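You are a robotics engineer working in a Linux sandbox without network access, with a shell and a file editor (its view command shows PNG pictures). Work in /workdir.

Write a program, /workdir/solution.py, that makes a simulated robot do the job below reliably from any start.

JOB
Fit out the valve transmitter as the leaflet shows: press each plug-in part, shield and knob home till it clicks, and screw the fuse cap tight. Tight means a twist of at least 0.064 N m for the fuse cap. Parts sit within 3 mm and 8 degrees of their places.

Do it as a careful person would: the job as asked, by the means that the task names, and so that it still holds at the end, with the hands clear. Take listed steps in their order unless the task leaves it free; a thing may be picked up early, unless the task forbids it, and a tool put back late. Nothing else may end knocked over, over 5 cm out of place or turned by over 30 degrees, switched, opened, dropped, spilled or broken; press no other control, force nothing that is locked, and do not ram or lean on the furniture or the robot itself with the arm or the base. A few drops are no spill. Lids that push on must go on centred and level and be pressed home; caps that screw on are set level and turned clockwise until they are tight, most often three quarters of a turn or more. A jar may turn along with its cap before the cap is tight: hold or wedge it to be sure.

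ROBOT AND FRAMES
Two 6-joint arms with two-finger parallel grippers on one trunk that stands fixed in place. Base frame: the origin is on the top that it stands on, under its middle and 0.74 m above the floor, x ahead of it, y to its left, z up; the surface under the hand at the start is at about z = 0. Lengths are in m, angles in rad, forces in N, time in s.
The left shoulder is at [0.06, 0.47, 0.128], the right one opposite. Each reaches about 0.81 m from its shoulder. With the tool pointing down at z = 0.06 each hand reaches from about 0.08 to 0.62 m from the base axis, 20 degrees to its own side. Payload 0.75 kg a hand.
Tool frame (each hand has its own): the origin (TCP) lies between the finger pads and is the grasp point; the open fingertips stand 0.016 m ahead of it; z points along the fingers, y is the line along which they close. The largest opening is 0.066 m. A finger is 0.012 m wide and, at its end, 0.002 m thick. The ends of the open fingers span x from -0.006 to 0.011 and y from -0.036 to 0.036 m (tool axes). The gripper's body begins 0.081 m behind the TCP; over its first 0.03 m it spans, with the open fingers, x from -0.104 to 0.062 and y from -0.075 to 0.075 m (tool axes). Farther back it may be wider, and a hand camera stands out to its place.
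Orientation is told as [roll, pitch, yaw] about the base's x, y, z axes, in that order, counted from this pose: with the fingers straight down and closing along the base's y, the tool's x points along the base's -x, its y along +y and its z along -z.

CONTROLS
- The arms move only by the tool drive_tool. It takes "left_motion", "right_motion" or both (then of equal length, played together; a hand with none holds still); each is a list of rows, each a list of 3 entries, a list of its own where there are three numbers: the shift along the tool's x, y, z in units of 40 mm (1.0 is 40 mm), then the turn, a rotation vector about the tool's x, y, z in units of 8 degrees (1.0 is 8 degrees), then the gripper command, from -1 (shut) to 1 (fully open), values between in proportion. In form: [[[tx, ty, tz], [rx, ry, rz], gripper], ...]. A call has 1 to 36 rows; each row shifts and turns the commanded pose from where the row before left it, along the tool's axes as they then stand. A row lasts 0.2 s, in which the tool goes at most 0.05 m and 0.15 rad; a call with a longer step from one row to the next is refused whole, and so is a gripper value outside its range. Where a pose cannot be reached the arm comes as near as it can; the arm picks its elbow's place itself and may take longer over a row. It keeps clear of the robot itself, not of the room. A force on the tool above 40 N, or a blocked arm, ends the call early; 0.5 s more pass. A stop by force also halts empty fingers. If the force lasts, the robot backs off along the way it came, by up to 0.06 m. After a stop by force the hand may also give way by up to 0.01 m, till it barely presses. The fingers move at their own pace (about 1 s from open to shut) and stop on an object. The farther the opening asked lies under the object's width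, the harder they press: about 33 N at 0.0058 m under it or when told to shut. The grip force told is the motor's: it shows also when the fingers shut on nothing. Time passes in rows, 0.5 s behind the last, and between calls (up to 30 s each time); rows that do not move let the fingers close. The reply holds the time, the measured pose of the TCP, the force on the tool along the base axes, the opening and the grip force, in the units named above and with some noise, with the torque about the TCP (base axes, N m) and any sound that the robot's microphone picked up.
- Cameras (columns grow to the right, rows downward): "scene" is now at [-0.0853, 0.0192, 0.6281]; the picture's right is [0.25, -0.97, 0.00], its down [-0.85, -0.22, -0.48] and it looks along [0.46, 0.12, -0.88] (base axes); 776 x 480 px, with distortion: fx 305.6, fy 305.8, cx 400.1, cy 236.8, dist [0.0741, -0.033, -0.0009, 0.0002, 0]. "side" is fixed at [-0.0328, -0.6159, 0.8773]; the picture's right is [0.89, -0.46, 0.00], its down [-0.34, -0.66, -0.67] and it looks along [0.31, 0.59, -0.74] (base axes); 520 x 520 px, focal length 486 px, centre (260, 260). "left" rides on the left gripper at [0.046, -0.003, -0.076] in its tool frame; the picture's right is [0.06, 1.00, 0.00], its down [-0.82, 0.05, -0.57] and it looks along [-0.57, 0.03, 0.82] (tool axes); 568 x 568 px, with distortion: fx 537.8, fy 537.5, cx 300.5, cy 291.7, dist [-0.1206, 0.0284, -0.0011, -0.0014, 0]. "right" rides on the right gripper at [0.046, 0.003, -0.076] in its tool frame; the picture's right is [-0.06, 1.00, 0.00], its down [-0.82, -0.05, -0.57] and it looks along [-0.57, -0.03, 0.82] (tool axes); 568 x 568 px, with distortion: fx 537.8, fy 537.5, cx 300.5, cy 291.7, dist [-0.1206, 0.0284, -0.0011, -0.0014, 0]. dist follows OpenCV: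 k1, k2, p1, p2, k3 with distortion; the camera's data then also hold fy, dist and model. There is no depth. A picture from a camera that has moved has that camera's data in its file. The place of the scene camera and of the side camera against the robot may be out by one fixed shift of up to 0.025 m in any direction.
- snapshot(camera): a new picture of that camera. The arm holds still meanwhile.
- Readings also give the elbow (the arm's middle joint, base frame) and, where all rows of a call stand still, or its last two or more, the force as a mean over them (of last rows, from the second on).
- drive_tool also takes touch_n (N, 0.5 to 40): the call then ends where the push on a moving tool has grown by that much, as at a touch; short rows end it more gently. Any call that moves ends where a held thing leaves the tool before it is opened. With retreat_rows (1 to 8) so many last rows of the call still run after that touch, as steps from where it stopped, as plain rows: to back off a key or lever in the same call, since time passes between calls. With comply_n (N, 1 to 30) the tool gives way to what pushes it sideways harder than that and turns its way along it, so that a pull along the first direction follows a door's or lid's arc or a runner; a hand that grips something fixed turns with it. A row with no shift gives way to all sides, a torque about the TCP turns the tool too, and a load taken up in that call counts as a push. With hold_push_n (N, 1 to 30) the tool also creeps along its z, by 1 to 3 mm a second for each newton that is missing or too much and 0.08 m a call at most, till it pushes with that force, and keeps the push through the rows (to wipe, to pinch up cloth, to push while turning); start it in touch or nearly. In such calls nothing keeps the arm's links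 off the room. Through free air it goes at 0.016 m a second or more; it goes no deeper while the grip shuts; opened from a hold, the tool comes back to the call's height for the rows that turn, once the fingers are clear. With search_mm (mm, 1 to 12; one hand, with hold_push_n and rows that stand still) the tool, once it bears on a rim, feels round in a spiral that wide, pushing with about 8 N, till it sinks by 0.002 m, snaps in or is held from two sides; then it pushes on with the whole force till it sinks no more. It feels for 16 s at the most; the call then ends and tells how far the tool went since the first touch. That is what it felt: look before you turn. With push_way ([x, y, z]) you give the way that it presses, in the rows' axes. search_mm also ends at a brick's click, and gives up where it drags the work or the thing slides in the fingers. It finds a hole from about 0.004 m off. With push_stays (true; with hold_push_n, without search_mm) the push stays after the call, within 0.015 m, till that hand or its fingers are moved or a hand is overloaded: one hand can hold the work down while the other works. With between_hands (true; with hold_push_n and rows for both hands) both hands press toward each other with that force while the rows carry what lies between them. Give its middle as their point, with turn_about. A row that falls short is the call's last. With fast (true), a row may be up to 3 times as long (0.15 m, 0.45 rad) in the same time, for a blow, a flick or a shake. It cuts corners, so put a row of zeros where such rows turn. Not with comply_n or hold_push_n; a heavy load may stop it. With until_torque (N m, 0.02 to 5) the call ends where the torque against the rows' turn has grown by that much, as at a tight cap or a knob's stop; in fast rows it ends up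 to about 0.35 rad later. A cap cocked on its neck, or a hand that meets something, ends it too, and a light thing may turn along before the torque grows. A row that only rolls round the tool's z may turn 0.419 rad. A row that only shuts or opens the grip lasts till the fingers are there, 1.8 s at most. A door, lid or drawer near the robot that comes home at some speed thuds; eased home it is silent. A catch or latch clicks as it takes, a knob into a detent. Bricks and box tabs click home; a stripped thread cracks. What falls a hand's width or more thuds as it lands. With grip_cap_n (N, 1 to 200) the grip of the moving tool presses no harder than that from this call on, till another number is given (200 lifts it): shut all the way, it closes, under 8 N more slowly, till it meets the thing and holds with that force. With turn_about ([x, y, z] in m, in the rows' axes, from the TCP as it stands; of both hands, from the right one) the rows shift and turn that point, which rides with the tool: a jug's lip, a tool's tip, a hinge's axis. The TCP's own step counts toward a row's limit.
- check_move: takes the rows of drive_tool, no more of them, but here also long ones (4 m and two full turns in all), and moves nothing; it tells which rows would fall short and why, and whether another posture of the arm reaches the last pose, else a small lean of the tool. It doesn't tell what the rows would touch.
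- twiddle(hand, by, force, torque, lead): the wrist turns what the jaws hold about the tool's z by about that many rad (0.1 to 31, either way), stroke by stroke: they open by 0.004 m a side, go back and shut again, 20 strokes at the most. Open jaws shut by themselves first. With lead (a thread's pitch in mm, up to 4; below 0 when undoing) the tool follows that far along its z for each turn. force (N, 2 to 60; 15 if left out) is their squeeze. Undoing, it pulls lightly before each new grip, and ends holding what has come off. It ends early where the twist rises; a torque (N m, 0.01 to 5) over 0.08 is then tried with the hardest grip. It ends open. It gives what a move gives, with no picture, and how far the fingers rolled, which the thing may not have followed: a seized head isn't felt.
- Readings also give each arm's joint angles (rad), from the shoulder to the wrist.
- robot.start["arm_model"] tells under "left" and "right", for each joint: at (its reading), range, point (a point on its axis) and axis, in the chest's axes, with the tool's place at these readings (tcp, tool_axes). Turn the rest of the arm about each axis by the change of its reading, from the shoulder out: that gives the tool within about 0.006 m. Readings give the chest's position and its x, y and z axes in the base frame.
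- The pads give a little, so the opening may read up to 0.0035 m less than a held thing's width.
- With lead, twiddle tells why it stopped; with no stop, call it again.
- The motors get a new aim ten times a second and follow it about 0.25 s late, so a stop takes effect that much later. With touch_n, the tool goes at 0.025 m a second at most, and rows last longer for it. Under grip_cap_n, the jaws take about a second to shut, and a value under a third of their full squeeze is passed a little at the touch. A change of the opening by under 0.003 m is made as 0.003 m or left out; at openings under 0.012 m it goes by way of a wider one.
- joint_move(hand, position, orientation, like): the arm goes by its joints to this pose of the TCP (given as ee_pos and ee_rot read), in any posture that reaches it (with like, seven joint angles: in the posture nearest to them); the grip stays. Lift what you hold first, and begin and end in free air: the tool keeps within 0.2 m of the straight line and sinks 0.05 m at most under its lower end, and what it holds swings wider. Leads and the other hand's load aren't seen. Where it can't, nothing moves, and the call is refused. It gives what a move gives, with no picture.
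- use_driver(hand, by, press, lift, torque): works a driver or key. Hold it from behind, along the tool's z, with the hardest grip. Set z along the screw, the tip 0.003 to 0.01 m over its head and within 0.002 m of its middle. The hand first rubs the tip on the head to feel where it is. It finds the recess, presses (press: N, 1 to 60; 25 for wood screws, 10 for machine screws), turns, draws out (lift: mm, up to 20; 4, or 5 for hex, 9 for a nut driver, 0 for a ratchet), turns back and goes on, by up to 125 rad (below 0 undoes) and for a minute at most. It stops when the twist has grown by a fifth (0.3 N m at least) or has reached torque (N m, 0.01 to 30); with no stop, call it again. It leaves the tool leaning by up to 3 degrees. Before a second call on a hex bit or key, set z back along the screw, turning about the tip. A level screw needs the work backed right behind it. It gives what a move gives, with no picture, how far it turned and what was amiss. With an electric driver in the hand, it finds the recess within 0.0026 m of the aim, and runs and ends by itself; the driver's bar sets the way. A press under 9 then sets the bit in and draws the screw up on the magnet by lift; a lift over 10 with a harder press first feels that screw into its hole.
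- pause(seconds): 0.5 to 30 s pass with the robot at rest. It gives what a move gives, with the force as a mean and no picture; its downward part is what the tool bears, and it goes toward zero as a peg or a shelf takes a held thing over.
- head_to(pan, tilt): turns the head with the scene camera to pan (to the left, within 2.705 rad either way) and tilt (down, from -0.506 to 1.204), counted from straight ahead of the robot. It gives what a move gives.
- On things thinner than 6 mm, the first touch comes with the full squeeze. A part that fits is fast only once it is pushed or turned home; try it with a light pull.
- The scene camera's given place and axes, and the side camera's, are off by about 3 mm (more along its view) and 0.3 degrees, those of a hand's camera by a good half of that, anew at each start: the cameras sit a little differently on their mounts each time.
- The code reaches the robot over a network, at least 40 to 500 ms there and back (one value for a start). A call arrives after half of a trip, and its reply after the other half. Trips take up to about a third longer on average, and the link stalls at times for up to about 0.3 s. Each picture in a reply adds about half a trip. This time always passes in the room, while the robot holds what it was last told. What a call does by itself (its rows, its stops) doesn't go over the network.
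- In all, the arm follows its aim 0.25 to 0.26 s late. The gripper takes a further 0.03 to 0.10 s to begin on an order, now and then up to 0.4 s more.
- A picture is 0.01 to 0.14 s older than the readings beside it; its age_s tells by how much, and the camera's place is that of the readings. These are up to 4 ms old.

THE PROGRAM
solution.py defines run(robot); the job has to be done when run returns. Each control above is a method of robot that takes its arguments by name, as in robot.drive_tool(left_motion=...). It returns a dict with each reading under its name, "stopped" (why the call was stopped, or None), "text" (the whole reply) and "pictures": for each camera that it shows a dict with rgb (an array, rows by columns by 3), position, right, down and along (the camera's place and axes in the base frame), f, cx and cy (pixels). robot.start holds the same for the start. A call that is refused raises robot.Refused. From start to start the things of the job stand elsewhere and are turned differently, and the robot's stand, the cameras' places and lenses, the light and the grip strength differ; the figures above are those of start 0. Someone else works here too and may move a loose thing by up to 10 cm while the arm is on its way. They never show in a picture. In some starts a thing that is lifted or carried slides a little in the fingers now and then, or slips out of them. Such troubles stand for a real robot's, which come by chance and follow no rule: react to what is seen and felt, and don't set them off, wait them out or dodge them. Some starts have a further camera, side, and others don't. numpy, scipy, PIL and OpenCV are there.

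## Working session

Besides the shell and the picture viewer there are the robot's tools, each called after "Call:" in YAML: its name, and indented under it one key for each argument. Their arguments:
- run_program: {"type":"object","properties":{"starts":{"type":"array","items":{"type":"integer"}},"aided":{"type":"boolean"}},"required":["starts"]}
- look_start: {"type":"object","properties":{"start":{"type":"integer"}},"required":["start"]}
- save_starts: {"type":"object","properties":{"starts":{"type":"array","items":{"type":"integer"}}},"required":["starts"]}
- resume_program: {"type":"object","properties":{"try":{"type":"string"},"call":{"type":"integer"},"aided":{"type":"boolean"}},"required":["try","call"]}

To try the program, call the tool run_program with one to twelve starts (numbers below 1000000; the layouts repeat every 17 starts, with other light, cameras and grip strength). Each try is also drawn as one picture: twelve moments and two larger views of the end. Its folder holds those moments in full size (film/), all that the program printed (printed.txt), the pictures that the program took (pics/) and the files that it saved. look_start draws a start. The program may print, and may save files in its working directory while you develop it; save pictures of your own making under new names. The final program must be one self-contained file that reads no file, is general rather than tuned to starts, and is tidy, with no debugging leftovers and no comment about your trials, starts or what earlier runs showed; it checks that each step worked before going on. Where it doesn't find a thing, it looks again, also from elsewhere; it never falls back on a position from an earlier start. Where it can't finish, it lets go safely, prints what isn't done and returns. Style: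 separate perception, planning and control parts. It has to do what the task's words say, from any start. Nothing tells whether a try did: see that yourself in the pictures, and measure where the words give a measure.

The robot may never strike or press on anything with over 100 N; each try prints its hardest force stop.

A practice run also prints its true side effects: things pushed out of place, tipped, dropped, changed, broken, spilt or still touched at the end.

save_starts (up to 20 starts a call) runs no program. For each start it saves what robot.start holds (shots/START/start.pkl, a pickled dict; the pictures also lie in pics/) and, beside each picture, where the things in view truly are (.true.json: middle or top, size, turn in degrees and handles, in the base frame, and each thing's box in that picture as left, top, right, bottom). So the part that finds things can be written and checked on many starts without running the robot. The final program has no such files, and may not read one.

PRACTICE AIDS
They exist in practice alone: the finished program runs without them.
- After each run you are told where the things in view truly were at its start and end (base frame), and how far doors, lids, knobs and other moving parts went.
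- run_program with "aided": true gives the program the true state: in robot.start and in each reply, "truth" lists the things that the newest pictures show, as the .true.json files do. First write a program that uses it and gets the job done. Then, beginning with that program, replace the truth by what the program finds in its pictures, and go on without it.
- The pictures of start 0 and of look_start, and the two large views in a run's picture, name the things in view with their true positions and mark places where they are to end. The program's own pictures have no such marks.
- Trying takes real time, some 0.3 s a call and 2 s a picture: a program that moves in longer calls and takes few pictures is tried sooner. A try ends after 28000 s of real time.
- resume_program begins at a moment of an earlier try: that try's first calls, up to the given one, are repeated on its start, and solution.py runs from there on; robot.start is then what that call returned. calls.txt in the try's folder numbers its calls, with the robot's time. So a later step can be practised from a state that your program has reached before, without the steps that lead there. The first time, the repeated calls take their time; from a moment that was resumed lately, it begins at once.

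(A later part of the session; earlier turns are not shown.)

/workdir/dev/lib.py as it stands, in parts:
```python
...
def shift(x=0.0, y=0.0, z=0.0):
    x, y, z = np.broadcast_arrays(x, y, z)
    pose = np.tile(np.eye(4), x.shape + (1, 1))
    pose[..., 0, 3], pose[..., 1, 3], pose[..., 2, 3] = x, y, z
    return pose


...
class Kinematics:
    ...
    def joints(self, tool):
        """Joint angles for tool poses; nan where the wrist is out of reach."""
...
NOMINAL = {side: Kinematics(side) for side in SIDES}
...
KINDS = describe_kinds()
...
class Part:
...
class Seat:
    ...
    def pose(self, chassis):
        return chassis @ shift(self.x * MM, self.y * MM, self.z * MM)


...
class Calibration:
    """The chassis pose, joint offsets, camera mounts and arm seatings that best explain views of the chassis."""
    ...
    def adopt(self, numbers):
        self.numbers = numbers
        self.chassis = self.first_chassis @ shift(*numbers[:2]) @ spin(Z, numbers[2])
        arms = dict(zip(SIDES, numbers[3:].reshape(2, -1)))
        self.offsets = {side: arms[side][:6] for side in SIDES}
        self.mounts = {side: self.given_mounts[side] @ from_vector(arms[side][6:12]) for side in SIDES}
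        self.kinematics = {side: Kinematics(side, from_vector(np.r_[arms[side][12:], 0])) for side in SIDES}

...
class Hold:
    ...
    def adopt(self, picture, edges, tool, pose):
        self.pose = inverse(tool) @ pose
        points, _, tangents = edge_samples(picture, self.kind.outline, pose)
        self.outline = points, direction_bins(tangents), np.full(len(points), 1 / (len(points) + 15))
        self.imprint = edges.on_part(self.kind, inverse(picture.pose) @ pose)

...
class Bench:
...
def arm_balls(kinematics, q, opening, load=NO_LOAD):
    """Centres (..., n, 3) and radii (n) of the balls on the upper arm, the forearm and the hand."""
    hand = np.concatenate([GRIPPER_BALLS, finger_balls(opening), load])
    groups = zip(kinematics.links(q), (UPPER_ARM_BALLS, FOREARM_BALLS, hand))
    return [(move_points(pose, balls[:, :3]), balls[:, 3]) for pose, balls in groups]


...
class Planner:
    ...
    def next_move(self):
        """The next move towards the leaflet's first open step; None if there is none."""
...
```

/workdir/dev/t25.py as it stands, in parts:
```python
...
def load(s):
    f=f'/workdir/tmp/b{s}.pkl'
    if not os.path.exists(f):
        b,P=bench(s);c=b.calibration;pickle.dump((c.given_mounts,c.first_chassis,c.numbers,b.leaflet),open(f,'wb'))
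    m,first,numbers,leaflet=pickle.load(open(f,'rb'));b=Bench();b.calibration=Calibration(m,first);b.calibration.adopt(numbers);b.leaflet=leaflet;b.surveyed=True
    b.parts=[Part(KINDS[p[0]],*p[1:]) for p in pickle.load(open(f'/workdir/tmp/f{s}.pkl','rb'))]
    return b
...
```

```bash
cd /workdir && grep -n "" runs/035_start31/out.txt | sed -n '/STEP 4/,$p' | cut -c1-210 | head -60; grep -n "" runs/035_start31/calls.txt | sed -n '226,260p' | cut -c1-200
```

```text
207:STEP 4 cooler #226 clicks 0
208:MOVE #226 t=613.0 cooler standing [175.1 432.6   9.3] left tau 35 [ 7.   0.  20.5] -> fitted [352.1  57.5 144.5] cost 12.519 41.8 41.8 cpu 103
209:travel left 3 None [ 3.5  3.8 -3.6 -1.7 -4.   4.4]
210:   track [61.9 59.7 60.8 61.1] [array([-0. , -0.1, -0. ]), array([-0. , -0.1, -4. ]), array([-0. , -0.1, 15.9]), array([ -0. ,  -0.1, -15.9])]
211:   before grasp 0.619 0.96 [-0.  -0.1  0.2  0.9  1.9  0. ]
212:   TRUE pre #228 [ 2.   0.4 -0.6] (0, -83.0) 0.232
213:travel left 2 None [ -0.2  -1.6 -10.3  -2.    4.3  -0.3]
214:   STOPPED out of reach
215:   settle [ 2.2 -1.3  7.4 -3.2 -6.9  1.6] [ -0.8 -21.8 -14.4  -2.2  28.6  -1.4]
216:   STOPPED out of reach
217:   settle [  2.5  -1.4   6.1  -3.4 -12.    2.2] [ -1.8 -20.9 -11.8  -2.1  20.2  -3.4]
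218:   STOPPED out of reach
219:   settle [  2.3  -0.5   4.4  -6.2 -13.5   3. ] [  3.4 -18.9  -7.2  -1.5  11.4   1.6]
220:   STOPPED out of reach
221:   settle [  2.6  -0.8   3.8  -4.5 -13.9   2.9] [  1.4 -15.9  -7.8  -1.1   9.1  -1. ]
222:TROUBLE the fingers do not get down to the cooler
223:MOVE #240 t=636.3 cooler standing [175.  432.6   9.6] left tau 45 [ 8.  0. 23.] -> fitted [352.1  57.5 144.5] cost 13.744 41.8 41.8 cpu 105
224:travel left 3 None [ 1.1  1.8 -0.4 -0.9  1.1 -0.2]
225:   track [61.8 62.2 62.1 61.8] [array([-0.1, -0. , -0. ]), array([-0.1, -0. , 11.9]), array([ -0.1,   0. , -19.9]), array([-0.1, -0. , -0. ])]
226:   before grasp 0.618 0.979 [-0.1 -0.   0.2  0.6  1.   0. ]
227:   TRUE pre #243 [ 2.1  0.4 -0.8] (0, -83.0) 0.298
228:   STOPPED out of reach
229:travel left 2 out of reach [  2.2  -0.9 -15.8   2.2  18.3   0.8]
230:travel left 2 None [  0.3  -1.8 -15.5   3.5  17.    0.7]
231:   STOPPED out of reach
232:   settle [ 3.6  0.2 10.4  0.8 -2.5 -3.8] [  0.2 -24.4 -21.5   4.   43.5  -2.6]
233:   STOPPED out of reach
234:   settle [  3.    0.2   7.5   1.5 -11.5  -3.5] [ -1.  -24.3 -13.2   4.2  26.2  -3.5]
235:   STOPPED out of reach
236:   settle [  3.4  -0.2   6.4   0.4 -16.6  -4. ] [ -2.4 -23.9 -11.9   3.4  19.2  -3. ]
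237:   STOPPED out of reach
238:   settle [  3.   -0.2   4.8   2.1 -18.5  -4.3] [ -3.8 -21.8  -8.4   3.9  11.8  -4.5]
239:TROUBLE the fingers do not get down to the cooler
240:MOVE #258 t=661.5 cooler standing [174.9 432.6   9.8] left tau 35 [ 7.   0.  25.5] -> fitted [352.1  57.5 144.5] cost 15.092 41.8 41.8 cpu 107
241:travel left 2 None [ 0.1  0.7 -3.5  0.9  1.9 -0.3]
242:   track [56.6 54.6 55.3 54.6] [array([ 0.3, -0.3,  0. ]), array([  0.2,  -0.3, -15.9]), array([ 0.3, -0.3, 15.9]), array([ 0.3, -0.4, 27.9])]
243:   before grasp 0.566 0.862 [ 0.4 -0.1  0.3 -0.   1.1  0. ]
244:   TRUE pre #261 [ 1.8  0.8 -1.1] (0, -83.0) 0.36
245:   STOPPED out of reach
246:travel left 2 out of reach [ -0.8  -7.8 -36.4   1.9  41.    3.9]
247:   STOPPED out of reach
248:travel left 2 out of reach [  0.   -8.4 -32.8   0.1  35.1   2.7]
249:   STOPPED out of reach
250:travel left 2 out of reach [ -0.4  -8.6 -30.9   0.9  31.3   3.7]
251:TROUBLE the left arm does not get through
252:MOVE #271 t=679.8 cooler standing [175.2 432.2  10.1] left tau 35 [ 7.   0.  25.5] -> fitted [352.1  57.5 144.5] cost 15.0 41.8 41.8 cpu 110
253:travel left 2 None [-1.9 -5.5  2.5  1.4 -4.  -2.2]
254:   track [54.8 55.5 55.2 57.2] [array([-0.1,  0.3, -0. ]), array([-0.2,  0.2, 19.9]), array([-0.2,  0.2, 31.8]), array([-0.2,  0.2, 27.9])]
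255:   before grasp 0.548 0.84 [-0.3  0.1  0.3  0.   0.7 -0. ]
256:   TRUE pre #274 [ 2.   0.5 -1.4] (0, -83.0) 0.402
257:   STOPPED out of reach
258:travel left 2 out of reach [ -2.8 -10.5 -36.9  -0.3  41.4   4.3]
259:   STOPPED out of reach
260:travel left 2 out of reach [ -2.7 -10.4 -32.6   0.2  35.    4.7]
261:   STOPPED out of reach
262:travel left 2 out of reach [ -3.2 -10.4 -31.3   0.4  32.8   3.3]
263:TROUBLE the left arm does not get through
264:MOVE #284 t=697.2 cooler standing [175.  432.5  10.4] left tau 35 [ 7.   0.  25.5] -> fitted [352.1  57.5 144.5] cost 14.985 41.8 41.8 cpu 112
265:travel left 2 None [-2.3 -2.5 -0.1  2.2 -0.9 -4. ]
266:   track [55.9 55.1 55.1 58.1] [array([-0.1,  0.1, -0. ]), array([-0.1,  0. , 19.9]), array([ -0. ,   0.1, -11.9]), array([-0.,  0.,  4.])]
226:226 613.3 s snapshot
227:227 620.4 s drive_tool
228:228 620.8 s snapshot
229:229 622.8 s drive_tool
230:230 624.6 s drive_tool
231:231 625.7 s joint_move
232:232 626.9 s drive_tool
233:233 628.0 s joint_move
234:234 629.1 s drive_tool
235:235 630.1 s joint_move
236:236 631.2 s drive_tool
237:237 632.3 s joint_move
238:238 633.3 s drive_tool
239:239 634.4 s joint_move
240:240 636.3 s drive_tool
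241:241 640.6 s drive_tool
242:242 642.1 s drive_tool
243:243 642.4 s snapshot
244:244 644.4 s drive_tool
245:245 645.8 s drive_tool
246:246 646.9 s joint_move
247:247 648.0 s joint_move
248:248 649.8 s drive_tool
249:249 650.9 s joint_move
250:250 652.1 s drive_tool
251:251 653.2 s joint_move
252:252 654.3 s drive_tool
253:253 655.3 s joint_move
254:254 656.4 s drive_tool
255:255 657.5 s joint_move
256:256 658.5 s drive_tool
257:257 659.6 s joint_move
258:258 661.5 s drive_tool
259:259 666.0 s drive_tool
260:260 667.4 s drive_tool
```

```bash
cd /workdir && cat src/b_robot.py src/m_paths.py
```

```text
# ======================================================================
# The robot: kinematics and outline
# ======================================================================

SIDES = ("left", "right")
OTHER_SIDE = {"left": "right", "right": "left"}
SHOULDER = {"left": np.array([0.06, 0.47, 0.128]), "right": np.array([0.06, -0.47, 0.128])}
JOINT_SIGN = {"left": np.array([-1.0, 1, 1, -1, 1, -1]), "right": np.ones(6)}
ELBOW = (0.05955, 0.0, 0.3)
FOREARM = 0.3
HAND = 0.1997
FULL_OPENING = 0.066
FINGERS_DOWN = np.diag([-1.0, 1.0, -1.0, 1.0])
# The wrist is only ever bent one way, so that no path crosses its straight posture.
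JOINT_RANGE = {
    "left": np.array([(-1.335, -1.3, 0.3, -3.0, 0.25, -3.0), (1.1, 1.18, 2.95, 3.0, 2.17, 3.0)]),
    "right": np.array([(-1.1, -1.3, 0.3, -3.0, 0.25, -3.0), (1.335, 1.18, 2.95, 3.0, 2.17, 3.0)])}


class Kinematics:
    """An arm's links; `seating` is how its base is shifted and tilted from where it should be."""

    def __init__(self, side, seating=np.eye(4)):
        self.side = side
        self.base = shift(*SHOULDER[side]) @ seating

    def links(self, q):
        """Poses of the upper arm, the forearm and the tool at joint angles q (..., 6)."""
        upper = self.base @ spin(Z, q[..., 0]) @ spin(Y, q[..., 1])
        fore = upper @ shift(*ELBOW) @ spin(Y, q[..., 2] - np.pi / 2)
        wrist = fore @ shift(x=FOREARM) @ spin(X, q[..., 3]) @ spin(Y, q[..., 4]) @ spin(X, q[..., 5])
        return upper, fore, wrist @ shift(x=HAND) @ spin(Y, np.pi / 2)

    def tool(self, q):
        return self.links(q)[2]

    def joints(self, tool):
        """Joint angles for tool poses; nan where the wrist is out of reach."""
        tool = inverse(self.base) @ tool
        wrist = tool[..., :3, 3] - HAND * tool[..., :3, Z]
        out = np.hypot(wrist[..., X], wrist[..., Y])
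        span = np.hypot(out, wrist[..., Z])
        upper, slant = np.hypot(ELBOW[X], ELBOW[Z]), np.arctan2(ELBOW[X], ELBOW[Z])
        with np.errstate(invalid="ignore", divide="ignore"):
            at_shoulder = np.arccos((upper ** 2 + span ** 2 - FOREARM ** 2) / (2 * upper * span))
            at_elbow = np.arccos((upper ** 2 + FOREARM ** 2 - span ** 2) / (2 * upper * FOREARM))
            waist = np.arctan2(wrist[..., Y], wrist[..., X])
            shoulder = np.pi / 2 - np.arctan2(wrist[..., Z], out) - at_shoulder - slant
            elbow = np.pi - at_elbow + slant
            rest = inverse(spin(Z, waist) @ spin(Y, shoulder + elbow - np.pi / 2)) @ tool @ spin(Y, -np.pi / 2)
            return np.stack([waist, shoulder, elbow, np.arctan2(rest[..., 1, 0], -rest[..., 2, 0]),
                             np.arccos(np.clip(rest[..., 0, 0], -1, 1)),
                             np.arctan2(rest[..., 0, 1], rest[..., 0, 2])], -1)

    def axes(self, q):
        """Direction of each joint's axis, and a point on it."""
        upper, fore, tool = self.links(q)
        wrist = (fore @ shift(x=FOREARM))[:3, 3]
        pitch = (fore @ spin(X, q[3]))[:3, Y]
        axes = np.array([self.base[:3, Z], upper[:3, Y], fore[:3, Y], fore[:3, X], pitch, tool[:3, Z]])
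        return axes, np.array([upper[:3, 3], upper[:3, 3], fore[:3, 3], wrist, wrist, wrist])

    def jacobian(self, q, point):
        """Shift of a point on the tool, and the tool's turn, per radian of each joint."""
        axes, origins = self.axes(q)
        return np.c_[np.cross(axes, point - origins), axes].T

    def gravity_torque(self, q):
        upper, fore, tool = self.links(q)
        axes, origins = self.axes(q)
        links = ((0.79, upper @ (0.02, 0, 0.2, 1), 2), (0.85, fore @ (0.2, 0, 0, 1), 3),
                 (0.75, tool @ (-0.008, 0, -0.105, 1), 6))
        torque = np.zeros(6)
        for mass, centre, carriers in links:
            moments = np.cross(centre[:3] - origins, -9.81 * mass * UP)
            torque[:carriers] += (moments * axes).sum(1)[:carriers]
        return torque


NOMINAL = {side: Kinematics(side) for side in SIDES}


def ball_row(start, end, count, radius):
    return np.c_[np.linspace(start, end, count), np.full(count, radius)]


# A finger's cross-sections in the tool frame (mm): z, least x, most x, thickness.
FINGER = np.array([(16, -6, 11, 2), (12, -6, 11.5, 3.8), (8, -6, 12, 5.5), (4, -6.5, 12.5, 7.3), (0, -7, 13, 9),
                   (-5, -9.5, 14, 11), (-11, -12, 15, 14), (-20, -17, 17, 18), (-30, -22, 22, 22),
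                   (-41, -28, 27, 26), (-55, -30, 30, 27), (-70, -30, 30, 27)]) * MM
# Balls (x, y, z, radius) that cover the links, with the clearance they are to keep.
UPPER_ARM_BALLS = ball_row((0, 0, 0.11), (0, 0, 0.29), 5, 0.052)
FOREARM_BALLS = np.r_[ball_row((0, 0, 0), (0.06, 0, 0), 2, 0.06), ball_row((0.11, 0, 0), (0.3, 0, 0), 6, 0.047)]
GRIPPER_BALLS = np.concatenate([
    ball_row((-0.014, -0.066, -0.087), (-0.014, 0.066, -0.087), 8, 0.019),
    ball_row((0.012, -0.066, -0.087), (0.012, 0.066, -0.087), 8, 0.019),
    ball_row((0.054, 0, -0.085), (0.03, 0, -0.1), 2, 0.02),
    ball_row((-0.093, -0.012, -0.106), (-0.093, 0.012, -0.106), 2, 0.022),
    ball_row((-0.082, 0, -0.124), (-0.05, 0, -0.122), 2, 0.034),
    ball_row((-0.01, 0, -0.12), (0, 0, -0.17), 3, 0.04)])


def finger_balls(opening):
    rows = []
    for z, least, most, thickness in FINGER:
        radius = thickness / 2
        for sign in (-1, 1):
            y = sign * (opening / 2 + radius)
            ends = (least + radius, y, min(z, 0.015)), (most - radius, y, min(z, 0.015))
            rows.append(ball_row(*ends, 3, radius))
    return np.concatenate(rows)


def base_solids(side):
    """An arm's eight-sided foot plate, its turntable, and the girth round that which the robot keeps the hand from."""
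    foot = shift(*SHOULDER[side][:2])
    plate = [Solid.box(foot @ spin(Z, k * np.pi / 4), (-0.1035, 0.1035), (-0.043, 0.043), (0, 0.013)) for k in range(4)]
    return plate + [Solid.post(foot, 0.093, 0, 0.18), Solid.post(foot, 0.108, 0.04, 0.09)]


POLE_SOLIDS = [Solid.post(shift(), 0.06, 0, 0.05), Solid.post(shift(), 0.04, 0, 0.8)]
STAND_SOLIDS = POLE_SOLIDS + base_solids("left") + base_solids("right")


# ======================================================================
# Planning: free space and paths
# ======================================================================

FAR = 0.04
TRAVEL_CLEARANCE = 0.012
JOINT_WEIGHT = np.array([1.6, 1.6, 1.3, 0.8, 0.8, 0.6])
NO_LOAD = np.zeros((0, 4))


def arm_balls(kinematics, q, opening, load=NO_LOAD):
    """Centres (..., n, 3) and radii (n) of the balls on the upper arm, the forearm and the hand."""
    hand = np.concatenate([GRIPPER_BALLS, finger_balls(opening), load])
    groups = zip(kinematics.links(q), (UPPER_ARM_BALLS, FOREARM_BALLS, hand))
    return [(move_points(pose, balls[:, :3]), balls[:, 3]) for pose, balls in groups]


def gap_between(centres, radii, other_centres, other_radii):
    squares = (centres ** 2).sum(-1)[..., :, None] + (other_centres ** 2).sum(-1)[..., None, :]
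    apart = np.sqrt(np.maximum(squares - 2 * centres @ np.swapaxes(other_centres, -1, -2), 0))
    return (apart - radii[:, None] - other_radii).min((-1, -2), initial=FAR + 0.02)


def gap_to_solids(centres, radii, solids, gap):
    """Narrows the gaps found so far, up to FAR, by those between each set of balls (m, n, 3) and the solids."""
    gap = np.minimum(gap, FAR)
    low, high = (centres - radii[:, None]).min(1), (centres + radii[:, None]).max(1)
    for solid in solids:
        middle = solid.pose[:3, 3]
        apart = np.maximum(low - middle - solid.extent, middle - solid.extent - high).max(1)
        near = (apart < gap) & (gap > -0.006)
        if near.any():
            gap[near] = np.minimum(gap[near], (solid.distance(centres[near]) - radii).min(1))
    return gap


class FreeSpace:
    """What one arm has to keep clear of at present."""

    def __init__(self, kinematics, offsets, table_height, solids, other_q):
        side = kinematics.side
        self.side, self.kinematics, self.table_height = side, kinematics, table_height
        self.low, self.high = JOINT_RANGE[side] + offsets
        self.solids = solids + base_solids(OTHER_SIDE[side]) + POLE_SOLIDS
        groups = arm_balls(NOMINAL[OTHER_SIDE[side]], other_q, FULL_OPENING)
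        centres, radii = (np.concatenate(column) for column in zip(*groups))
        self.other_arm = centres[radii > 0.012], radii[radii > 0.012] + 0.03

    def joint_room(self, q):
        """How far the joint nearest to its limit is from it; negative where q is out of range."""
        return np.nan_to_num(np.minimum(q - self.low, self.high - q).min(-1), nan=-1.0)

    def clearance(self, q, opening, load=NO_LOAD):
        """The least gap, up to FAR, at each of the postures q (m, 6); negative where one is not usable."""
        return self.gaps(q, opening, load).min(0)

    def gaps(self, q, opening, load=NO_LOAD):
        """As clearance, with the gap between the table and the fingertips or their load told apart."""
        gaps = np.full((2, len(q)), -1.0)
        usable = np.flatnonzero(self.joint_room(q) > 0)
        for start in range(0, len(usable), 400):
            chunk = usable[start:start + 400]
            gaps[:, chunk] = self._gaps(q[chunk], opening, load)
        return gaps

    def _gaps(self, q, opening, load):
        upper, fore, hand = arm_balls(self.kinematics, q, opening, load)
        heights = hand[0][..., Z] - hand[1] - self.table_height
        own = len(GRIPPER_BALLS)
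        gap = np.minimum(heights[:, :own].min(1), (fore[0][..., Z] - fore[1]).min(1) - self.table_height)
        for balls, solids in ((hand, self.solids + base_solids(self.side)), (fore, self.solids), (upper, self.solids)):
            gap = gap_to_solids(*balls, solids, gap)
        clear = gap > -0.002
        bulky = hand[1] > 0.012
        upper, fore = (upper[0][clear], upper[1]), (fore[0][clear], fore[1])
        body = hand[0][clear][:, bulky], hand[1][bulky]
        sticking_out = hand[0][clear, :own - 3], hand[1][:own - 3]
        gap[clear] = np.min([gap[clear], gap_between(*body, *upper) - 0.015, gap_between(*sticking_out, *fore) + 0.025,
                             gap_between(*body, *self.other_arm), gap_between(*fore, *self.other_arm)], axis=0)
        return gap, heights[:, own:].min(1)


def joint_distance(a, b):
    return np.linalg.norm((a - b) * JOINT_WEIGHT, axis=-1)


def joint_line(start, end, step=0.03):
    return np.linspace(start, end, int(joint_distance(start, end) / step) + 2)


def straight_line(kinematics, start, end, step=0.004):
    """Postures that take the tool straight from one pose to another."""
    change = to_vector(inverse(start) @ end)
    count = int(max(np.linalg.norm(change[:3]), 0.1 * np.linalg.norm(change[3:])) / step) + 2
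    return kinematics.joints(np.array([blend(start, end, share) for share in np.linspace(0, 1, count)]))


class PathFinder:
    """Finds a way between two postures, as a list of corners in joint space."""

    def __init__(self, space, start, goal, opening, load):
        self.space, self.opening, self.load = space, opening, load
        self.ends = np.array([start, goal])
        self.end_gaps = space.clearance(self.ends, opening, load)
        self.random = np.random.default_rng(0)

    def is_free(self, a, b):
        line = joint_line(a, b)
        from_ends = joint_distance(line[:, None], self.ends)
        needed = np.minimum(TRAVEL_CLEARANCE, (self.end_gaps - 0.001 + 0.03 * from_ends).min(1))
        return (self.space.clearance(line, self.opening, self.load) >= needed).all()

    def raised(self, q):
        """Postures with the tool straight above where it is at q."""
        kinematics = self.space.kinematics
        above = kinematics.joints(shift(z=np.array([0.03, 0.07, 0.12])) @ kinematics.tool(q))
        return [q] + [p for p in above if self.space.joint_room(p) > 0 and self.is_free(q, p)]

    def find(self):
        start, goal = self.ends
        if self.is_free(start, goal):
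            return [start, goal]
        trees = [[[end, p] for p in self.raised(end)] for end in (start, goal)]
        for a, b in sorted(itertools.product(*trees), key=lambda pair: sum(joint_distance(*w) for w in pair)):
            if self.is_free(a[-1], b[-1]):
                return self.shortened(a + b[::-1])
        for round_number in range(600):
            low = np.maximum(self.ends.min(0) - 0.3 - round_number / 200, self.space.low)
            high = np.minimum(self.ends.max(0) + 0.3 + round_number / 200, self.space.high)
            sample = self.random.uniform(low, high)
            if self.space.clearance(sample[None], self.opening, self.load)[0] < TRAVEL_CLEARANCE:
                continue
            ways = [self.extend(tree, sample) for tree in trees]
            if all(ways):
                return self.shortened(ways[0] + ways[1][::-1])
        return None

    def extend(self, tree, sample):
        for way in sorted(tree, key=lambda w: joint_distance(w[-1], sample))[:3]:
            if self.is_free(way[-1], sample):
                tree.append(way + [sample])
                return tree[-1]
        return None

    def shortened(self, corners):
        for _ in range(2):
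            dense = [q for a, b in zip(corners, corners[1:]) for q in joint_line(a, b, 0.4)[:-1]] + [corners[-1]]
            corners, i = [dense[0]], 0
            while i < len(dense) - 1:
                i = next((j for j in range(len(dense) - 1, i + 1, -1) if self.is_free(dense[i], dense[j])), i + 1)
                corners.append(dense[i])
            corners.reverse()
        return corners
```

```bash
cd /workdir && cat src/o_grasps.py src/p_routes.py && cat dev/t40.py dev/why.py | head -60
```

```text
# ======================================================================
# Planning: how to hold a part
# ======================================================================

FINGER_CORNERS = np.array([(x, 0, z) for z, least, most, _ in FINGER for x in (least, most)])
LEAST_GAP = 0.0008
LEAST_RISE = 0.036


def pad_points(step=0.001, border=0.0015):
    """Points on the part of a finger's face that can be relied on to hold."""
    heights = np.arange(FINGER[0, 0] - border, -0.012, -step)
    least, most = (np.interp(-heights, -FINGER[:, 0], FINGER[:, column]) for column in (1, 2))
    return np.array([(x, 0, z) for z, a, b in zip(heights, least, most) for x in np.arange(a + border, b - border, step)])


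PAD = pad_points()


@dataclass
class Grasps:
    """Ways to hold a kind of part: tool poses in its frame, the width held and how badly each one holds."""
    poses: np.ndarray
    widths: np.ndarray
    costs: np.ndarray
    press_costs: np.ndarray     # how badly it suits pressing the part home


def hold_costs(kind, across, poses):
    """How badly the pads hold in each tool pose, and how far they are off the axis; across is the half width there."""
    bottom, top, _ = HOLDS[kind.name]
    pads = move_points(poses, PAD) / MM
    touch = (np.abs(pads[..., X]) < (1.0 if kind.is_round else across - 1)) & (pads[..., Z] > bottom) & (pads[..., Z] < top)
    count = touch.sum(1) + 1e-9
    centre = (pads * touch[..., None]).sum(1) / count[:, None]
    lever = (np.linalg.norm(pads - centre[:, None], axis=2) * touch).sum(1) / count
    costs = 6 / np.clip(lever, 0.1, 4.5) + 0.02 * np.abs(centre[:, Z] - 0.6 * kind.height)
    return np.where(lever > 1.2, costs, np.inf), np.abs(centre[:, X])


@functools.cache
def grasps_of(name):
    """For each tilt of the tool and each height on the part, the best hold, and the best that spares a table under it."""
    kind, rows = KINDS[name], []
    heights = np.arange(-12, kind.height + 14, max(2.5, kind.height / 10))
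    x, z = np.meshgrid(np.arange(-18, 18.1), heights)
    for way, width in enumerate(HOLDS[name][2][:1 if kind.half[X] == kind.half[Y] else 2]):
        for tilt in np.arange(-145, 146, 5) * DEG:
            poses = shift(x.ravel() * MM, 0, z.ravel() * MM) @ spin(Y, tilt) @ FINGERS_DOWN
            costs, off_axis = hold_costs(kind, kind.half[way], poses)
            merits = (costs + 0.25 * off_axis).reshape(x.shape)
            beyond = (-np.sign(tilt + 1e-9) * move_points(poses, FINGER_CORNERS)[..., X] / MM).max(1)
            sparing = np.where(beyond.reshape(x.shape) < kind.half[way] - 1.5, merits, np.inf)
            chosen = {row * x.shape[1] + table[row].argmin() for table in (merits, sparing)
                      for row in range(len(heights)) if table[row].min() < 5.5}
            rows += [(spin(Z, way * np.pi / 2) @ poses[i], width * MM, costs[i] + 0.1 * off_axis[i],
                      0.15 * off_axis[i] + 0.3 * (tilt / (60 * DEG)) ** 2) for i in sorted(chosen)]
    return Grasps(*(np.array(column) for column in zip(*rows)))


def fingertip_poses():
    """Tool poses, tilted by various amounts, with the lowest edge of the fingertips at the origin; and the tilts."""
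    tilts = np.arange(-50, 51, 10) * DEG
    poses = spin(Y, tilts) @ FINGERS_DOWN
    tips = np.array([(0, 0, FINGER[0, 0]), (FINGER[0, 2], 0, FINGER[0, 0])])
    touching = np.where(tilts[:, None] == 0, tips.mean(0), tips[move_points(poses, tips)[..., Z].argmin(1)])
    return poses @ shift(*-touching.T), tilts


def presses_of(kind):
    """Ways to set the fingertips on top of a part in its seat."""
    height, opening = PRESSES[kind.name]
    poses, tilts = fingertip_poses()
    return Grasps(shift(z=height * MM) @ poses, np.full(len(tilts), opening * MM), 2 * tilts ** 2, 2 * tilts ** 2)


def touches_of(part):
    """Tool poses with the fingertips on top of a part on the table, astride it if it can roll; and their opening."""
    leans = spin(X, np.arange(-30, 31, 10) * DEG)
    if part.kind.is_round and part.posture == "lying":
        radius = HOLDS[part.kind.name][2][0] / 2 * MM
        turns = spin(Z, np.arctan2(part.pose[Y, Z], part.pose[X, Z]) + np.array([0, np.pi]))
        frames, opening = shift(*part.middle) @ turns[:, None] @ leans @ shift(z=0.75 * radius), 1.3 * radius
    else:
        turns = spin(Z, np.arange(12) * np.pi / 6)
        frames, opening = shift(*part.middle * (1, 1, 2)) @ turns[:, None] @ leans, 0.0
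    return (frames[:, :, None] @ fingertip_poses()[0]).reshape(-1, 4, 4), opening


def like_turns(kind, finely=False):
    """The turns about its axis that leave a part looking the same."""
    count = (48 if finely else 24) if kind.is_round else 4 if kind.half[X] == kind.half[Y] else 2
    return spin(Z, np.arange(count) * 2 * np.pi / count)


@dataclass(eq=False)
class Place:
    """Somewhere that a part is, or may be put."""
    pose: np.ndarray
    posture: str
    lift: float = 0.0           # how far the part has to rise to be free
    lowest: float = -1.0        # the least height on the part that the fingers may reach down to
    cost: float = 0.0
    slant: float = 0.1          # how far from level the fingers may close
    seat: Seat = None


@dataclass
class Stance:
    """An arm at a part: the part's pose, turned about its axis to suit, and how to come and go."""
    pose: np.ndarray
    opening: float
    rise: float


class Access:
    """For each grasp, what it costs one arm to be at a part in some place; hopeful until `check` is called."""

    def __init__(self, space, kind, place, grasps, setbacks=()):
        self.space, self.grasps, self.checked = space, grasps, False
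        self.turned = place.pose @ like_turns(kind, place.posture == "lying")
        closing, pointing = (grasps.poses[:, :3, axis] @ self.turned[:, Z, :3].T for axis in (Y, Z))
        corners = move_points(grasps.poses, FINGER_CORNERS)
        usable = (np.abs(closing) < place.slant) & (pointing < 0.05) & (corners[..., Z].min(1) > place.lowest)[:, None]
        self.grasp, self.turn = np.nonzero(usable)
        tools = self.turned[self.turn] @ grasps.poses[self.grasp]
        top = max(solid.pose[Z, 3] + solid.extent[Z] for solid in part_solids(kind, place.pose))
        tips = move_points(tools, FINGER_CORNERS[:6])[..., Z].min(1, initial=np.inf)
        self.rises = np.maximum(top - tips + 0.012, max(place.lift + 0.016, LEAST_RISE))
        self.q = space.kinematics.joints(tools)
        room = np.minimum(space.joint_room(self.q), space.joint_room(space.kinematics.joints(shift(z=self.rises) @ tools)))
        q = np.nan_to_num(self.q, nan=1.0)
        costs = 0.1 / np.maximum(room, 1e-3) + 8 * closing[usable] ** 2 + 0.15 * q[:, 3] ** 2 + 0.03 * q[:, 5] ** 2
        costs += 0.3 / np.maximum(q[:, 2] - 0.2, 0.05) ** 2
        for side, tool in setbacks:
            unlike = np.linalg.norm((tools - tool)[:, :3] * (3, 3, 3, 25), axis=(1, 2))
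            costs += 5 * (side == space.side) * np.exp(-unlike ** 2)
        self.choices = np.where(room > 0.025, costs, np.inf)
        self.openings = np.zeros(len(costs))
        self.costs = self.least(self.choices + 0.6)

    def least(self, choices):
        costs = np.full(len(self.grasps.costs), np.inf)
        np.minimum.at(costs, self.grasp, choices)
        return costs

    def check(self, wanted=None):
        """Takes in how near the hand comes to other things; grasps that are not wanted are given up."""
        left = np.isfinite(self.choices) & (True if wanted is None else wanted[self.grasp])
        tightness = np.full(len(left), np.inf)
        widths = self.grasps.widths[self.grasp]
        for width, (spare, penalty) in itertools.product(np.unique(widths), ((0.016, 0), (0.008, 1), (0.005, 3))):
            index = np.flatnonzero(left & (widths == width))
            gap, tip_gap = self.space.gaps(self.q[index], width + spare)
            cost = np.where((gap > LEAST_GAP) & (tip_gap > LEAST_GAP), penalty + 0.008 / np.maximum(gap, 1e-4), np.inf)
            self.openings[index[cost < tightness[index]]] = width + spare
            tightness[index] = np.minimum(tightness[index], cost)
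            left[index] = (cost > penalty + 2.5) & (gap > -0.006) & (tip_gap > -0.003)
        self.choices = self.choices + tightness
        self.costs, self.checked = self.least(self.choices), True

    def stance(self, grasp):
        best = np.where(self.grasp == grasp, self.choices, np.inf).argmin()
        return Stance(self.turned[self.turn[best]], self.openings[best], self.rises[best])


# ======================================================================
# Planning: which part to move, with which hand, and where to
# ======================================================================

PARKED = {"left": np.array([0.0, -0.35, 1.55, 0, 1.7, 0]), "right": np.array([-0.3, -0.35, 1.55, 0, 1.7, 0])}
MOVE_COST = 7.0
AWKWARD, TOO_AWKWARD = 9.0, 14.0
DRAG_LENGTH, MOST_DRAGS = 0.025, 3
STANDS_ALONE = ("shield", "cooler", "fuse cap", "knob")


@dataclass
class Move:
    """One part taken up by one arm and put down again; cost is that of its whole way to its seat."""
    part: Part
    side: str
    grasp: np.ndarray
    width: float
    start: Stance
    place: Place
    end: Stance
    cost: float
    pick_cost: float


@dataclass
class Drag:
    """One part drawn along the table under the fingertips."""
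    part: Part
    side: str
    tool: np.ndarray
    opening: float
    run: np.ndarray


class Planner:
    def __init__(self, bench):
        self.bench = bench
        self.open_seats = leaflet_steps()
        self.setbacks = []      # (side, tool pose) pairs at which something went wrong
        self.drags = Counter()

    def spaces(self, without=(), filled=()):
        """Each arm's free space, leaving out some parts, and as it will be once some seats are filled."""
        calibration = self.bench.calibration
        solids = self.bench.solids(without)
        solids += [solid for seat in filled for solid in part_solids(KINDS[seat.kind], seat.pose(self.bench.chassis))]
        return [FreeSpace(calibration.kinematics[side], calibration.offsets[side], 0.0, solids, PARKED[OTHER_SIDE[side]])
                for side in SIDES]

    def accesses(self, spaces, kind, place):
        return [Access(space, kind, place, grasps_of(kind.name), self.setbacks) for space in spaces]

    def seat_place(self, seat):
        lowest = seat.depth + 0.002 if KINDS[seat.kind].pins or seat.kind == "fuse" else 0.002
        return Place(seat.pose(self.bench.chassis), "fitted", seat.lift, lowest, seat=seat)

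    def present_place(self, part):
        if part.seat:
            return self.seat_place(part.seat)
        return Place(part.pose, part.posture, 0.016 * (part.posture == "racked"), slant=0.55)

    def free_spots(self, part, count=9):
        """Well spread spots on the table with room all round."""
        bench = self.bench
        points = bench.open_table(0.02)
        solids = bench.solids([part]) + STAND_SOLIDS
        room = np.min([solid.distance(points) for solid in solids], axis=0) - (part.kind.height / 2 + part.kind.pins) * MM
        reach = np.min([np.linalg.norm((points - SHOULDER[side])[:, :2], axis=1) for side in SIDES], axis=0)
        merit = np.minimum(room, 0.05) - 0.1 * np.abs(reach - 0.33)
        merit[(room < 0.015) | (points[:, X] < 0.1) | (np.abs(points[:, Y]) > 0.53)] = -1
        spots = []
        while len(spots) < count and merit.max() > -1:
            spots.append(points[merit.argmax()] * (1, 1, 0))
            merit[np.linalg.norm((points - spots[-1])[:, :2], axis=1) < 0.11] = -1
        return spots

    def resting_places(self, part):
        """Where a part can be put down to be taken up in another way."""
        kind, bench, places = part.kind, self.bench, []
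        for spot in self.free_spots(part):
            places += [Place(shift(*spot) @ spin(Z, turn) @ resting_pose(kind, "lying"), "lying", cost=0.5)
                       for turn in np.arange(12) * 30 * DEG]
            if kind.name in STANDS_ALONE:
                places.append(Place(shift(*spot), "standing", cost=0.5))
        others = [other for other in bench.parts if other is not part]
        for x, y, rim in RACK_HOLES.get(kind.name, ()):
            pose = bench.chassis @ shift(x * MM, y * MM, (RACK_FLOOR + kind.pins) * MM)
            if all(other.solids()[0].distance(pose[:3, 3]) > max(kind.half) * MM + 0.008 for other in others):
                depth = (rim - RACK_FLOOR) * MM
                turns = [0] if kind.is_round else np.arange(0, 360 / len(like_turns(kind)), 15) * DEG
                places += [Place(pose @ spin(Z, turn), "racked", depth, depth + (2 - kind.pins) * MM, 4.0) for turn in turns]
        return places

    def route(self, part, seat, places=(), filled=None):
        """The first move on the best way to a seat, if need be by way of the places; None if there is no way.

        With `filled`, the seats that will be taken by then, the part only goes to one of the places for now.
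        """
        kind, grasps, spaces = part.kind, grasps_of(part.kind.name), self.spaces([part])
        goal = self.seat_place(seat)
        source = self.accesses(spaces, kind, self.present_place(part))
        stops = [self.accesses(spaces if filled is None else self.spaces([part], filled), kind, goal)]
        stops += [self.accesses(spaces, kind, place) for place in places]
        places = [goal, *places]
        for own, final in zip(source, stops[0]):
            own.check(np.isfinite(final.costs) if len(places) == 1 else None)
            final.check(np.isfinite(own.costs) if len(places) == 1 else None)
        taking = np.array([access.costs for access in source]) + grasps.costs + MOVE_COST
        while True:
            at = np.array([[access.costs for access in stop] for stop in stops])
            extra = np.array([place.cost for place in places])
            onward = np.r_[0, np.full(len(places) - 1, np.inf)]
            putting = at + np.where(np.arange(len(places))[:, None, None] == 0, grasps.press_costs, 0)
            for _ in range(3):
                holding = (putting + onward[:, None, None]).min(0)
                onward[1:] = ((at + grasps.costs + holding).min((1, 2)) + MOVE_COST + extra)[1:]
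            ending = putting + onward[:, None, None]
            first = taking + ending[(filled is not None):].min(0, initial=np.inf)
            if not np.isfinite(first.min()):
                return None
            arm, grasp = np.unravel_index(first.argmin(), first.shape)
            legs = [((filled is not None) + ending[(filled is not None):, arm, grasp].argmin(), arm, grasp)]
            used = [stops[legs[0][0]][arm]]
            while legs[-1][0] != 0 and len(legs) < 5:
                stop = legs[-1][0]
                next_arm, next_grasp = np.unravel_index((at[stop] + grasps.costs + ending.min(0)).argmin(), first.shape)
                legs.append((ending[:, next_arm, next_grasp].argmin(), next_arm, next_grasp))
                used += [stops[stop][next_arm], stops[legs[-1][0]][next_arm]]
            unchecked = [access for access in used if not access.checked]
            if not unchecked:
                return Move(part, SIDES[arm], grasps.poses[grasp], grasps.widths[grasp], source[arm].stance(grasp),
                            places[legs[0][0]], used[0].stance(grasp), first.min(), taking[arm, grasp] - MOVE_COST)
            for access in set(unchecked):
                access.check()

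    def redirect(self, move, grasp, places):
        """The move as it has to be if the part is really held in this grasp, to the best of the places; or None."""
        grasps = Grasps(grasp[None], np.array([move.width]), np.zeros(1), np.zeros(1))
        space = self.spaces([move.part])[SIDES.index(move.side)]
        options = [(Access(space, move.part.kind, place, grasps, self.setbacks), place) for place in places]
        for access, _ in options:
            access.check()
        options = [(access, place) for access, place in options if np.isfinite(access.costs[0])]
        if not options:
            return None
        access, place = min(options, key=lambda option: option[0].costs[0] + option[1].cost)
        return replace(move, grasp=grasp, place=place, end=access.stance(0))

    def way_to_table(self, move, grasp):
        """As redirect, to anywhere on the table, and from as little above it as will do."""
        places = [place for place in self.resting_places(move.part) if place.posture != "racked"]
        raised = ([replace(place, pose=shift(z=drop) @ place.pose, slant=0.3) for place in places]
                  for drop in (0, 0.004, 0.01, 0.02))
        return next(filter(None, (self.redirect(move, grasp, choice) for choice in raised)), None)

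    def pick_cost(self, part, without=(), filled=()):
        """How awkward it is at best to take a part up."""
        accesses = self.accesses(self.spaces([part, *without], filled), part.kind, self.present_place(part))
        for access in accesses:
            access.check()
        return min((access.costs + access.grasps.costs).min() for access in accesses)

    def pressing(self, part):
        """The side and the tool pose for pressing on top of a part; None if neither arm gets there."""
        presses = presses_of(part.kind)
        accesses = [Access(space, part.kind, Place(part.pose, part.posture), presses) for space in self.spaces([part])]
        for access in accesses:
            access.check()
        costs = np.array([access.costs + presses.costs for access in accesses])
        arm, press = np.unravel_index(costs.argmin(), costs.shape)
        if not np.isfinite(costs.min()):
            return None
        return SIDES[arm], accesses[arm].stance(press).pose @ presses.poses[press]

    def seats_for(self, part):
        """The open seats at which a part is to be tried next."""
        seats = [seat for seat in self.open_seats if seat.kind == part.kind.name]
        if part.kind.name not in PAIRED:
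            return seats[:1]
        return [seat for seat in seats if part.misfits[seat] == min(part.misfits[other] for other in seats)]

    def put_aside(self, part):
        """A move that takes a part to somewhere from where it can be fitted when its turn comes."""
        turn = [seat.kind for seat in self.open_seats].index(part.kind.name)
        return self.route(part, self.open_seats[turn], self.resting_places(part), self.open_seats[:turn])

    def drag(self, part):
        """A way to draw a part into the open; None if there is none."""
        runs = DRAG_LENGTH * spin(Z, np.arange(16) * np.pi / 8)[:, :3, X]
        balls, solids = part_balls(part.kind, part.pose), self.bench.solids([part]) + STAND_SOLIDS
        room = [gap_to_solids(balls[:, :3] + share * runs[:, None], balls[:, 3], solids, np.ones(16)) for share in (0.3, 1)]
        run, (tools, opening), merits = runs[np.sum(room, 0).argmax()], touches_of(part), []
        for space in self.spaces([part]):
            stations = [space.kinematics.joints(shift(*step + up * UP) @ tools) for step in (0 * run, run) for up in (0, 0.03)]
            gap = np.min([np.minimum(space.clearance(q, opening), space.joint_room(q) / 12) for q in stations], 0)
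            merits.append(np.where(gap > 2 * LEAST_GAP, np.minimum(gap, 0.008) - 0.03 * tools[:, Z, Z], 0))
        arm, touch = np.unravel_index(np.argmax(merits), np.shape(merits))
        self.drags[part.kind.name] += 1
        if merits[arm][touch] <= 0 or part.posture == "racked" or self.drags[part.kind.name] > MOST_DRAGS:
            return None
        return Drag(part, SIDES[arm], tools[touch], opening, run)

    def make_room(self, part):
        """A move that takes away a neighbour which keeps the hand from a part, or else a drag of the part itself."""
        others = [other for other in self.bench.loose_parts() if other is not part]
        others.sort(key=lambda other: other.solids()[0].distance(part.middle))
        count = next((count for count in range(4) if self.pick_cost(part, others[:count]) < TOO_AWKWARD), None)
        if count == 0:
            return None
        return next(filter(None, map(self.put_aside, others[:count or 0][::-1])), None) or self.drag(part)

    def rescue(self, move):
        """A move that takes a part away before the given move would shut it in."""
        for part in self.bench.loose_parts():
            if part is not move.part and np.linalg.norm((part.middle - move.end.pose[:3, 3])[:2]) < 0.2:
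                later = self.pick_cost(part, [move.part], [move.place.seat])
                if later > AWKWARD and self.pick_cost(part) < later - 3:
                    rescue = self.put_aside(part)
                    if rescue:
                        return rescue
        return None

    def next_move(self):
        """The next move towards the leaflet's first open step; None if there is none."""
        for part in self.bench.loose_parts():
            if part.seat:
                return self.put_aside(part)
        parts = [part for part in self.bench.loose_parts() if part.kind.name == self.open_seats[0].kind]
        pairs = [(part, self.seats_for(part)[0]) for part in parts]
        moves = [self.route(part, seat) for part, seat in pairs]
        if min((move.cost for move in moves if move), default=np.inf) > 2 * MOVE_COST + AWKWARD:
            moves = [self.route(part, seat, self.resting_places(part)) for part, seat in pairs]
        move = min(filter(None, moves), key=lambda candidate: candidate.cost, default=None)
        if move is None or move.pick_cost > TOO_AWKWARD:
            return next(filter(None, map(self.make_room, parts)), move)
        return move.place.seat and self.rescue(move) or move
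from t25 import *
s=int(sys.argv[1]);b=load(s);pl=Planner(b);seats=pl.open_seats
for k in range(int(sys.argv[2])):
    t=time.time();m=pl.next_move()
    if m is None:print('NONE',seats[0].kind,time.time()-t);break
    if isinstance(m,Drag):print('DRAG',m.part.kind.name,m.side,m.run*1e3,m.tool[:3,1:].T*100,m.opening);m.part.pose=shift(*m.run)@m.part.pose;continue
    print(seats[0].kind,':',m.part.kind.name,(m.part.middle*1e3).round(),m.side,tau(m.grasp),'END'*int(abs(m.grasp[2,1])>.7),m.place.posture,round(m.cost,1),'%.0fs'%(time.time()-t),flush=True)
    m.part.pose,m.part.posture,m.part.seat=m.end.pose,m.place.posture,m.place.seat
    if m.place.seat:seats.remove(m.place.seat)
    if not seats:break
from t25 import *
def why(b,part,top=6):
    pl=Planner(b)
    for sp in pl.spaces([part]):
        a=Access(sp,part.kind,pl.present_place(part),grasps_of(part.kind.name));ok=np.isfinite(a.choices)
        print(sp.side,len(ok),ok.sum(),'best room',sp.joint_room(a.q).max())
        if not ok.any():continue
        idx=np.flatnonzero(ok);w=a.grasps.widths[a.grasp[idx]].max()+0.005
        g=np.min(sp.gaps(a.q[idx],w),0)
        for i in idx[np.argsort(-g)[:top]]:
            q=a.q[i][None];up,fo,ha=arm_balls(sp.kinematics,q,w);T=sp.kinematics.tool(q[0])
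            sol=sp.solids+base_solids(sp.side);d=np.array([(s.distance(ha[0][0])-ha[1]) for s in sol]);k,j=np.unravel_index(d.argmin(),d.shape);bulky=ha[1]>0.012
            print('  tau',tau(a.grasps.poses[a.grasp[i]]),'z',T[:3,2],'gaps',sp.gaps(q,w)[:,0]*1e3,'solid',k-len(sol),(sol[k].pose[:3,3]*1e3).round(),'ball',j,(d.min()*1e3).round(1),'self',(gap_between(ha[0][:,bulky],ha[1][bulky],*up)*1e3-15).round(1),'q',q[0].round(2))
if __name__=='__main__':
    b=load(int(sys.argv[1]));pt=np.array(sys.argv[2:4],float)*1e-3;p=min(b.parts,key=lambda p:np.linalg.norm(p.middle[:2]-pt));print(p.kind.name,p.posture,p.middle);why(b,p)
```

```bash
cd /workdir/dev && cat t25.py | head -30; cat > t43.py <<'E'
from t25 import *
import pickle
d=pickle.load(open('/workdir/runs/035_start31/state4.pkl','rb'))
b=Bench();b.calibration=Calibration(d['mounts'],d['first']);b.calibration.adopt(d['numbers']);b.leaflet=d['leaflet'];b.surveyed=True
b.parts=[Part(KINDS[p[0]],*p[1:]) for p in d['parts']]
pl=Planner(b);O=pl.open_seats
for p in b.parts:
    if p.posture=='fitted':
        p.seat=min((s for s in O if s.kind==p.kind.name),key=lambda s:np.linalg.norm((s.pose(b.chassis)-p.pose)[:3,3]));O.remove(p.seat)
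m=pl.next_move();T=m.start.pose@m.grasp;print(T.round(3),m.start.rise,m.start.opening)
K=b.calibration.kinematics['left'];off=b.calibration.offsets['left'];print(off*1e3)
for h in (0.036,0.027,0.02,0.014,0.005,0):
    q=K.joints(shift(z=h)@T)
    for kin,qq in ((K,q),(NOMINAL['left'],q-off)):
        c,r=arm_balls(kin,qq,m.start.opening)[2]
        rad=np.hypot(c[:,0]-.06,c[:,1]-.47)-r
        out=[]
        for lo,hi in ((0,.02),(.02,.035),(.035,.05),(.05,.07),(.07,.09),(.09,.13),(.13,.2)):
            k=(c[:,2]>lo)&(c[:,2]<hi);out.append(round(rad[k].min()*1e3) if k.any() else None)
        print(h,out,end=' | ')
    print(q.round(2))
E
OMP_NUM_THREADS=1 python t43.py
```

```text
from truth import *
import sys,time,copy,os,lib
np.set_printoptions(precision=3,suppress=True,linewidth=200)
lib.trace=lambda *a:None
def load(s):
    f=f'/workdir/tmp/b{s}.pkl'
    if not os.path.exists(f):
        b,P=bench(s);c=b.calibration;pickle.dump((c.given_mounts,c.first_chassis,c.numbers,b.leaflet),open(f,'wb'))
    m,first,numbers,leaflet=pickle.load(open(f,'rb'));b=Bench();b.calibration=Calibration(m,first);b.calibration.adopt(numbers);b.leaflet=leaflet;b.surveyed=True
    b.parts=[Part(KINDS[p[0]],*p[1:]) for p in pickle.load(open(f'/workdir/tmp/f{s}.pkl','rb'))]
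    return b
def tau(g):return int(round(np.degrees(np.arctan2(g[2,0],-g[2,2]))))
def sim(s,upto=19):
    b=load(s);pl=Planner(b);seats=pl.open_seats;t0=time.time();line=[];n=0;tries=0
    while len(seats)>19-upto:
        m=pl.next_move();tries+=1
        if m is None or tries>7:
            ps=[p for p in b.loose_parts() if p.kind.name==seats[0].kind]
            line.append('\n   FAIL %s %s\n  '%(seats[0].kind,[((p.middle*1e3).round().tolist(),((p.middle-b.chassis[:3,3])*1e3).round().tolist()[:2],int(np.degrees(np.arctan2(p.pose[1,2],p.pose[0,2]))),round(pl.pick_cost(p),1)) for p in ps]))
            if ps:ps[0].pose,ps[0].posture,ps[0].seat=seats[0].pose(b.chassis),'fitted',seats[0]
            seats.pop(0);tries=0;continue
        n+=1
        if isinstance(m,Drag):line.append('DRAG '+m.part.kind.name);m.part.pose=shift(*m.run)@m.part.pose;continue
        if not m.place.seat or m.cost>16:line.append('%s%s:%s%d%s(%.0f)'%('' if m.part.kind.name==seats[0].kind else '*',''.join(w[:3] for w in m.part.kind.name.split()),m.side[0],tau(m.grasp),'' if m.place.seat else '>'+m.place.posture[:4],m.cost))
        m.part.pose,m.part.posture,m.part.seat=m.end.pose,m.place.posture,m.place.seat
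        if m.place.seat:seats.remove(m.place.seat);tries=0
    print(s,n,'%.0fs'%(time.time()-t0),' '.join(line),flush=True);return b,pl
if __name__=='__main__':
    for s in map(int,sys.argv[1:]):sim(s)
[[-0.79   0.259 -0.556  0.182]
 [ 0.212  0.966  0.149  0.431]
 [ 0.575 -0.    -0.818  0.021]
 [ 0.     0.     0.     1.   ]] 0.036 0.041800000000000004
[  6.691   2.663  -0.459 -22.023  11.338  34.818]
0.036 [None, None, 117, 111, 122, 130, 113] | 0.036 [None, None, 113, 114, 127, 131, 113] | [-0.29 -0.09  2.45 -0.02  1.39 -0.02]
0.027 [None, 123, 111, 118, 127, 135, 113] | 0.027 [None, 121, 113, 120, 129, 136, 113] | [-0.29 -0.06  2.46 -0.02  1.36 -0.02]
0.02 [None, 111, 112, 122, 127, 135, 113] | 0.02 [None, 113, 116, 124, 129, 136, 113] | [-0.29 -0.04  2.47 -0.02  1.33 -0.02]
0.014 [123, 111, 116, 126, 130, 144, 113] | 0.014 [125, 113, 118, 127, 131, 144, 113] | [-0.29 -0.02  2.48 -0.02  1.3  -0.02]
0.005 [111, 112, 122, 127, 135, 113, 175] | 0.005 [113, 116, 124, 129, 136, 113, 176] | [-0.29  0.01  2.49 -0.02  1.26 -0.02]
0 [111, 116, 126, 127, 135, 113, 175] | 0 [113, 118, 127, 129, 136, 113, 176] | [-0.29  0.03  2.49 -0.02  1.24 -0.02]
```

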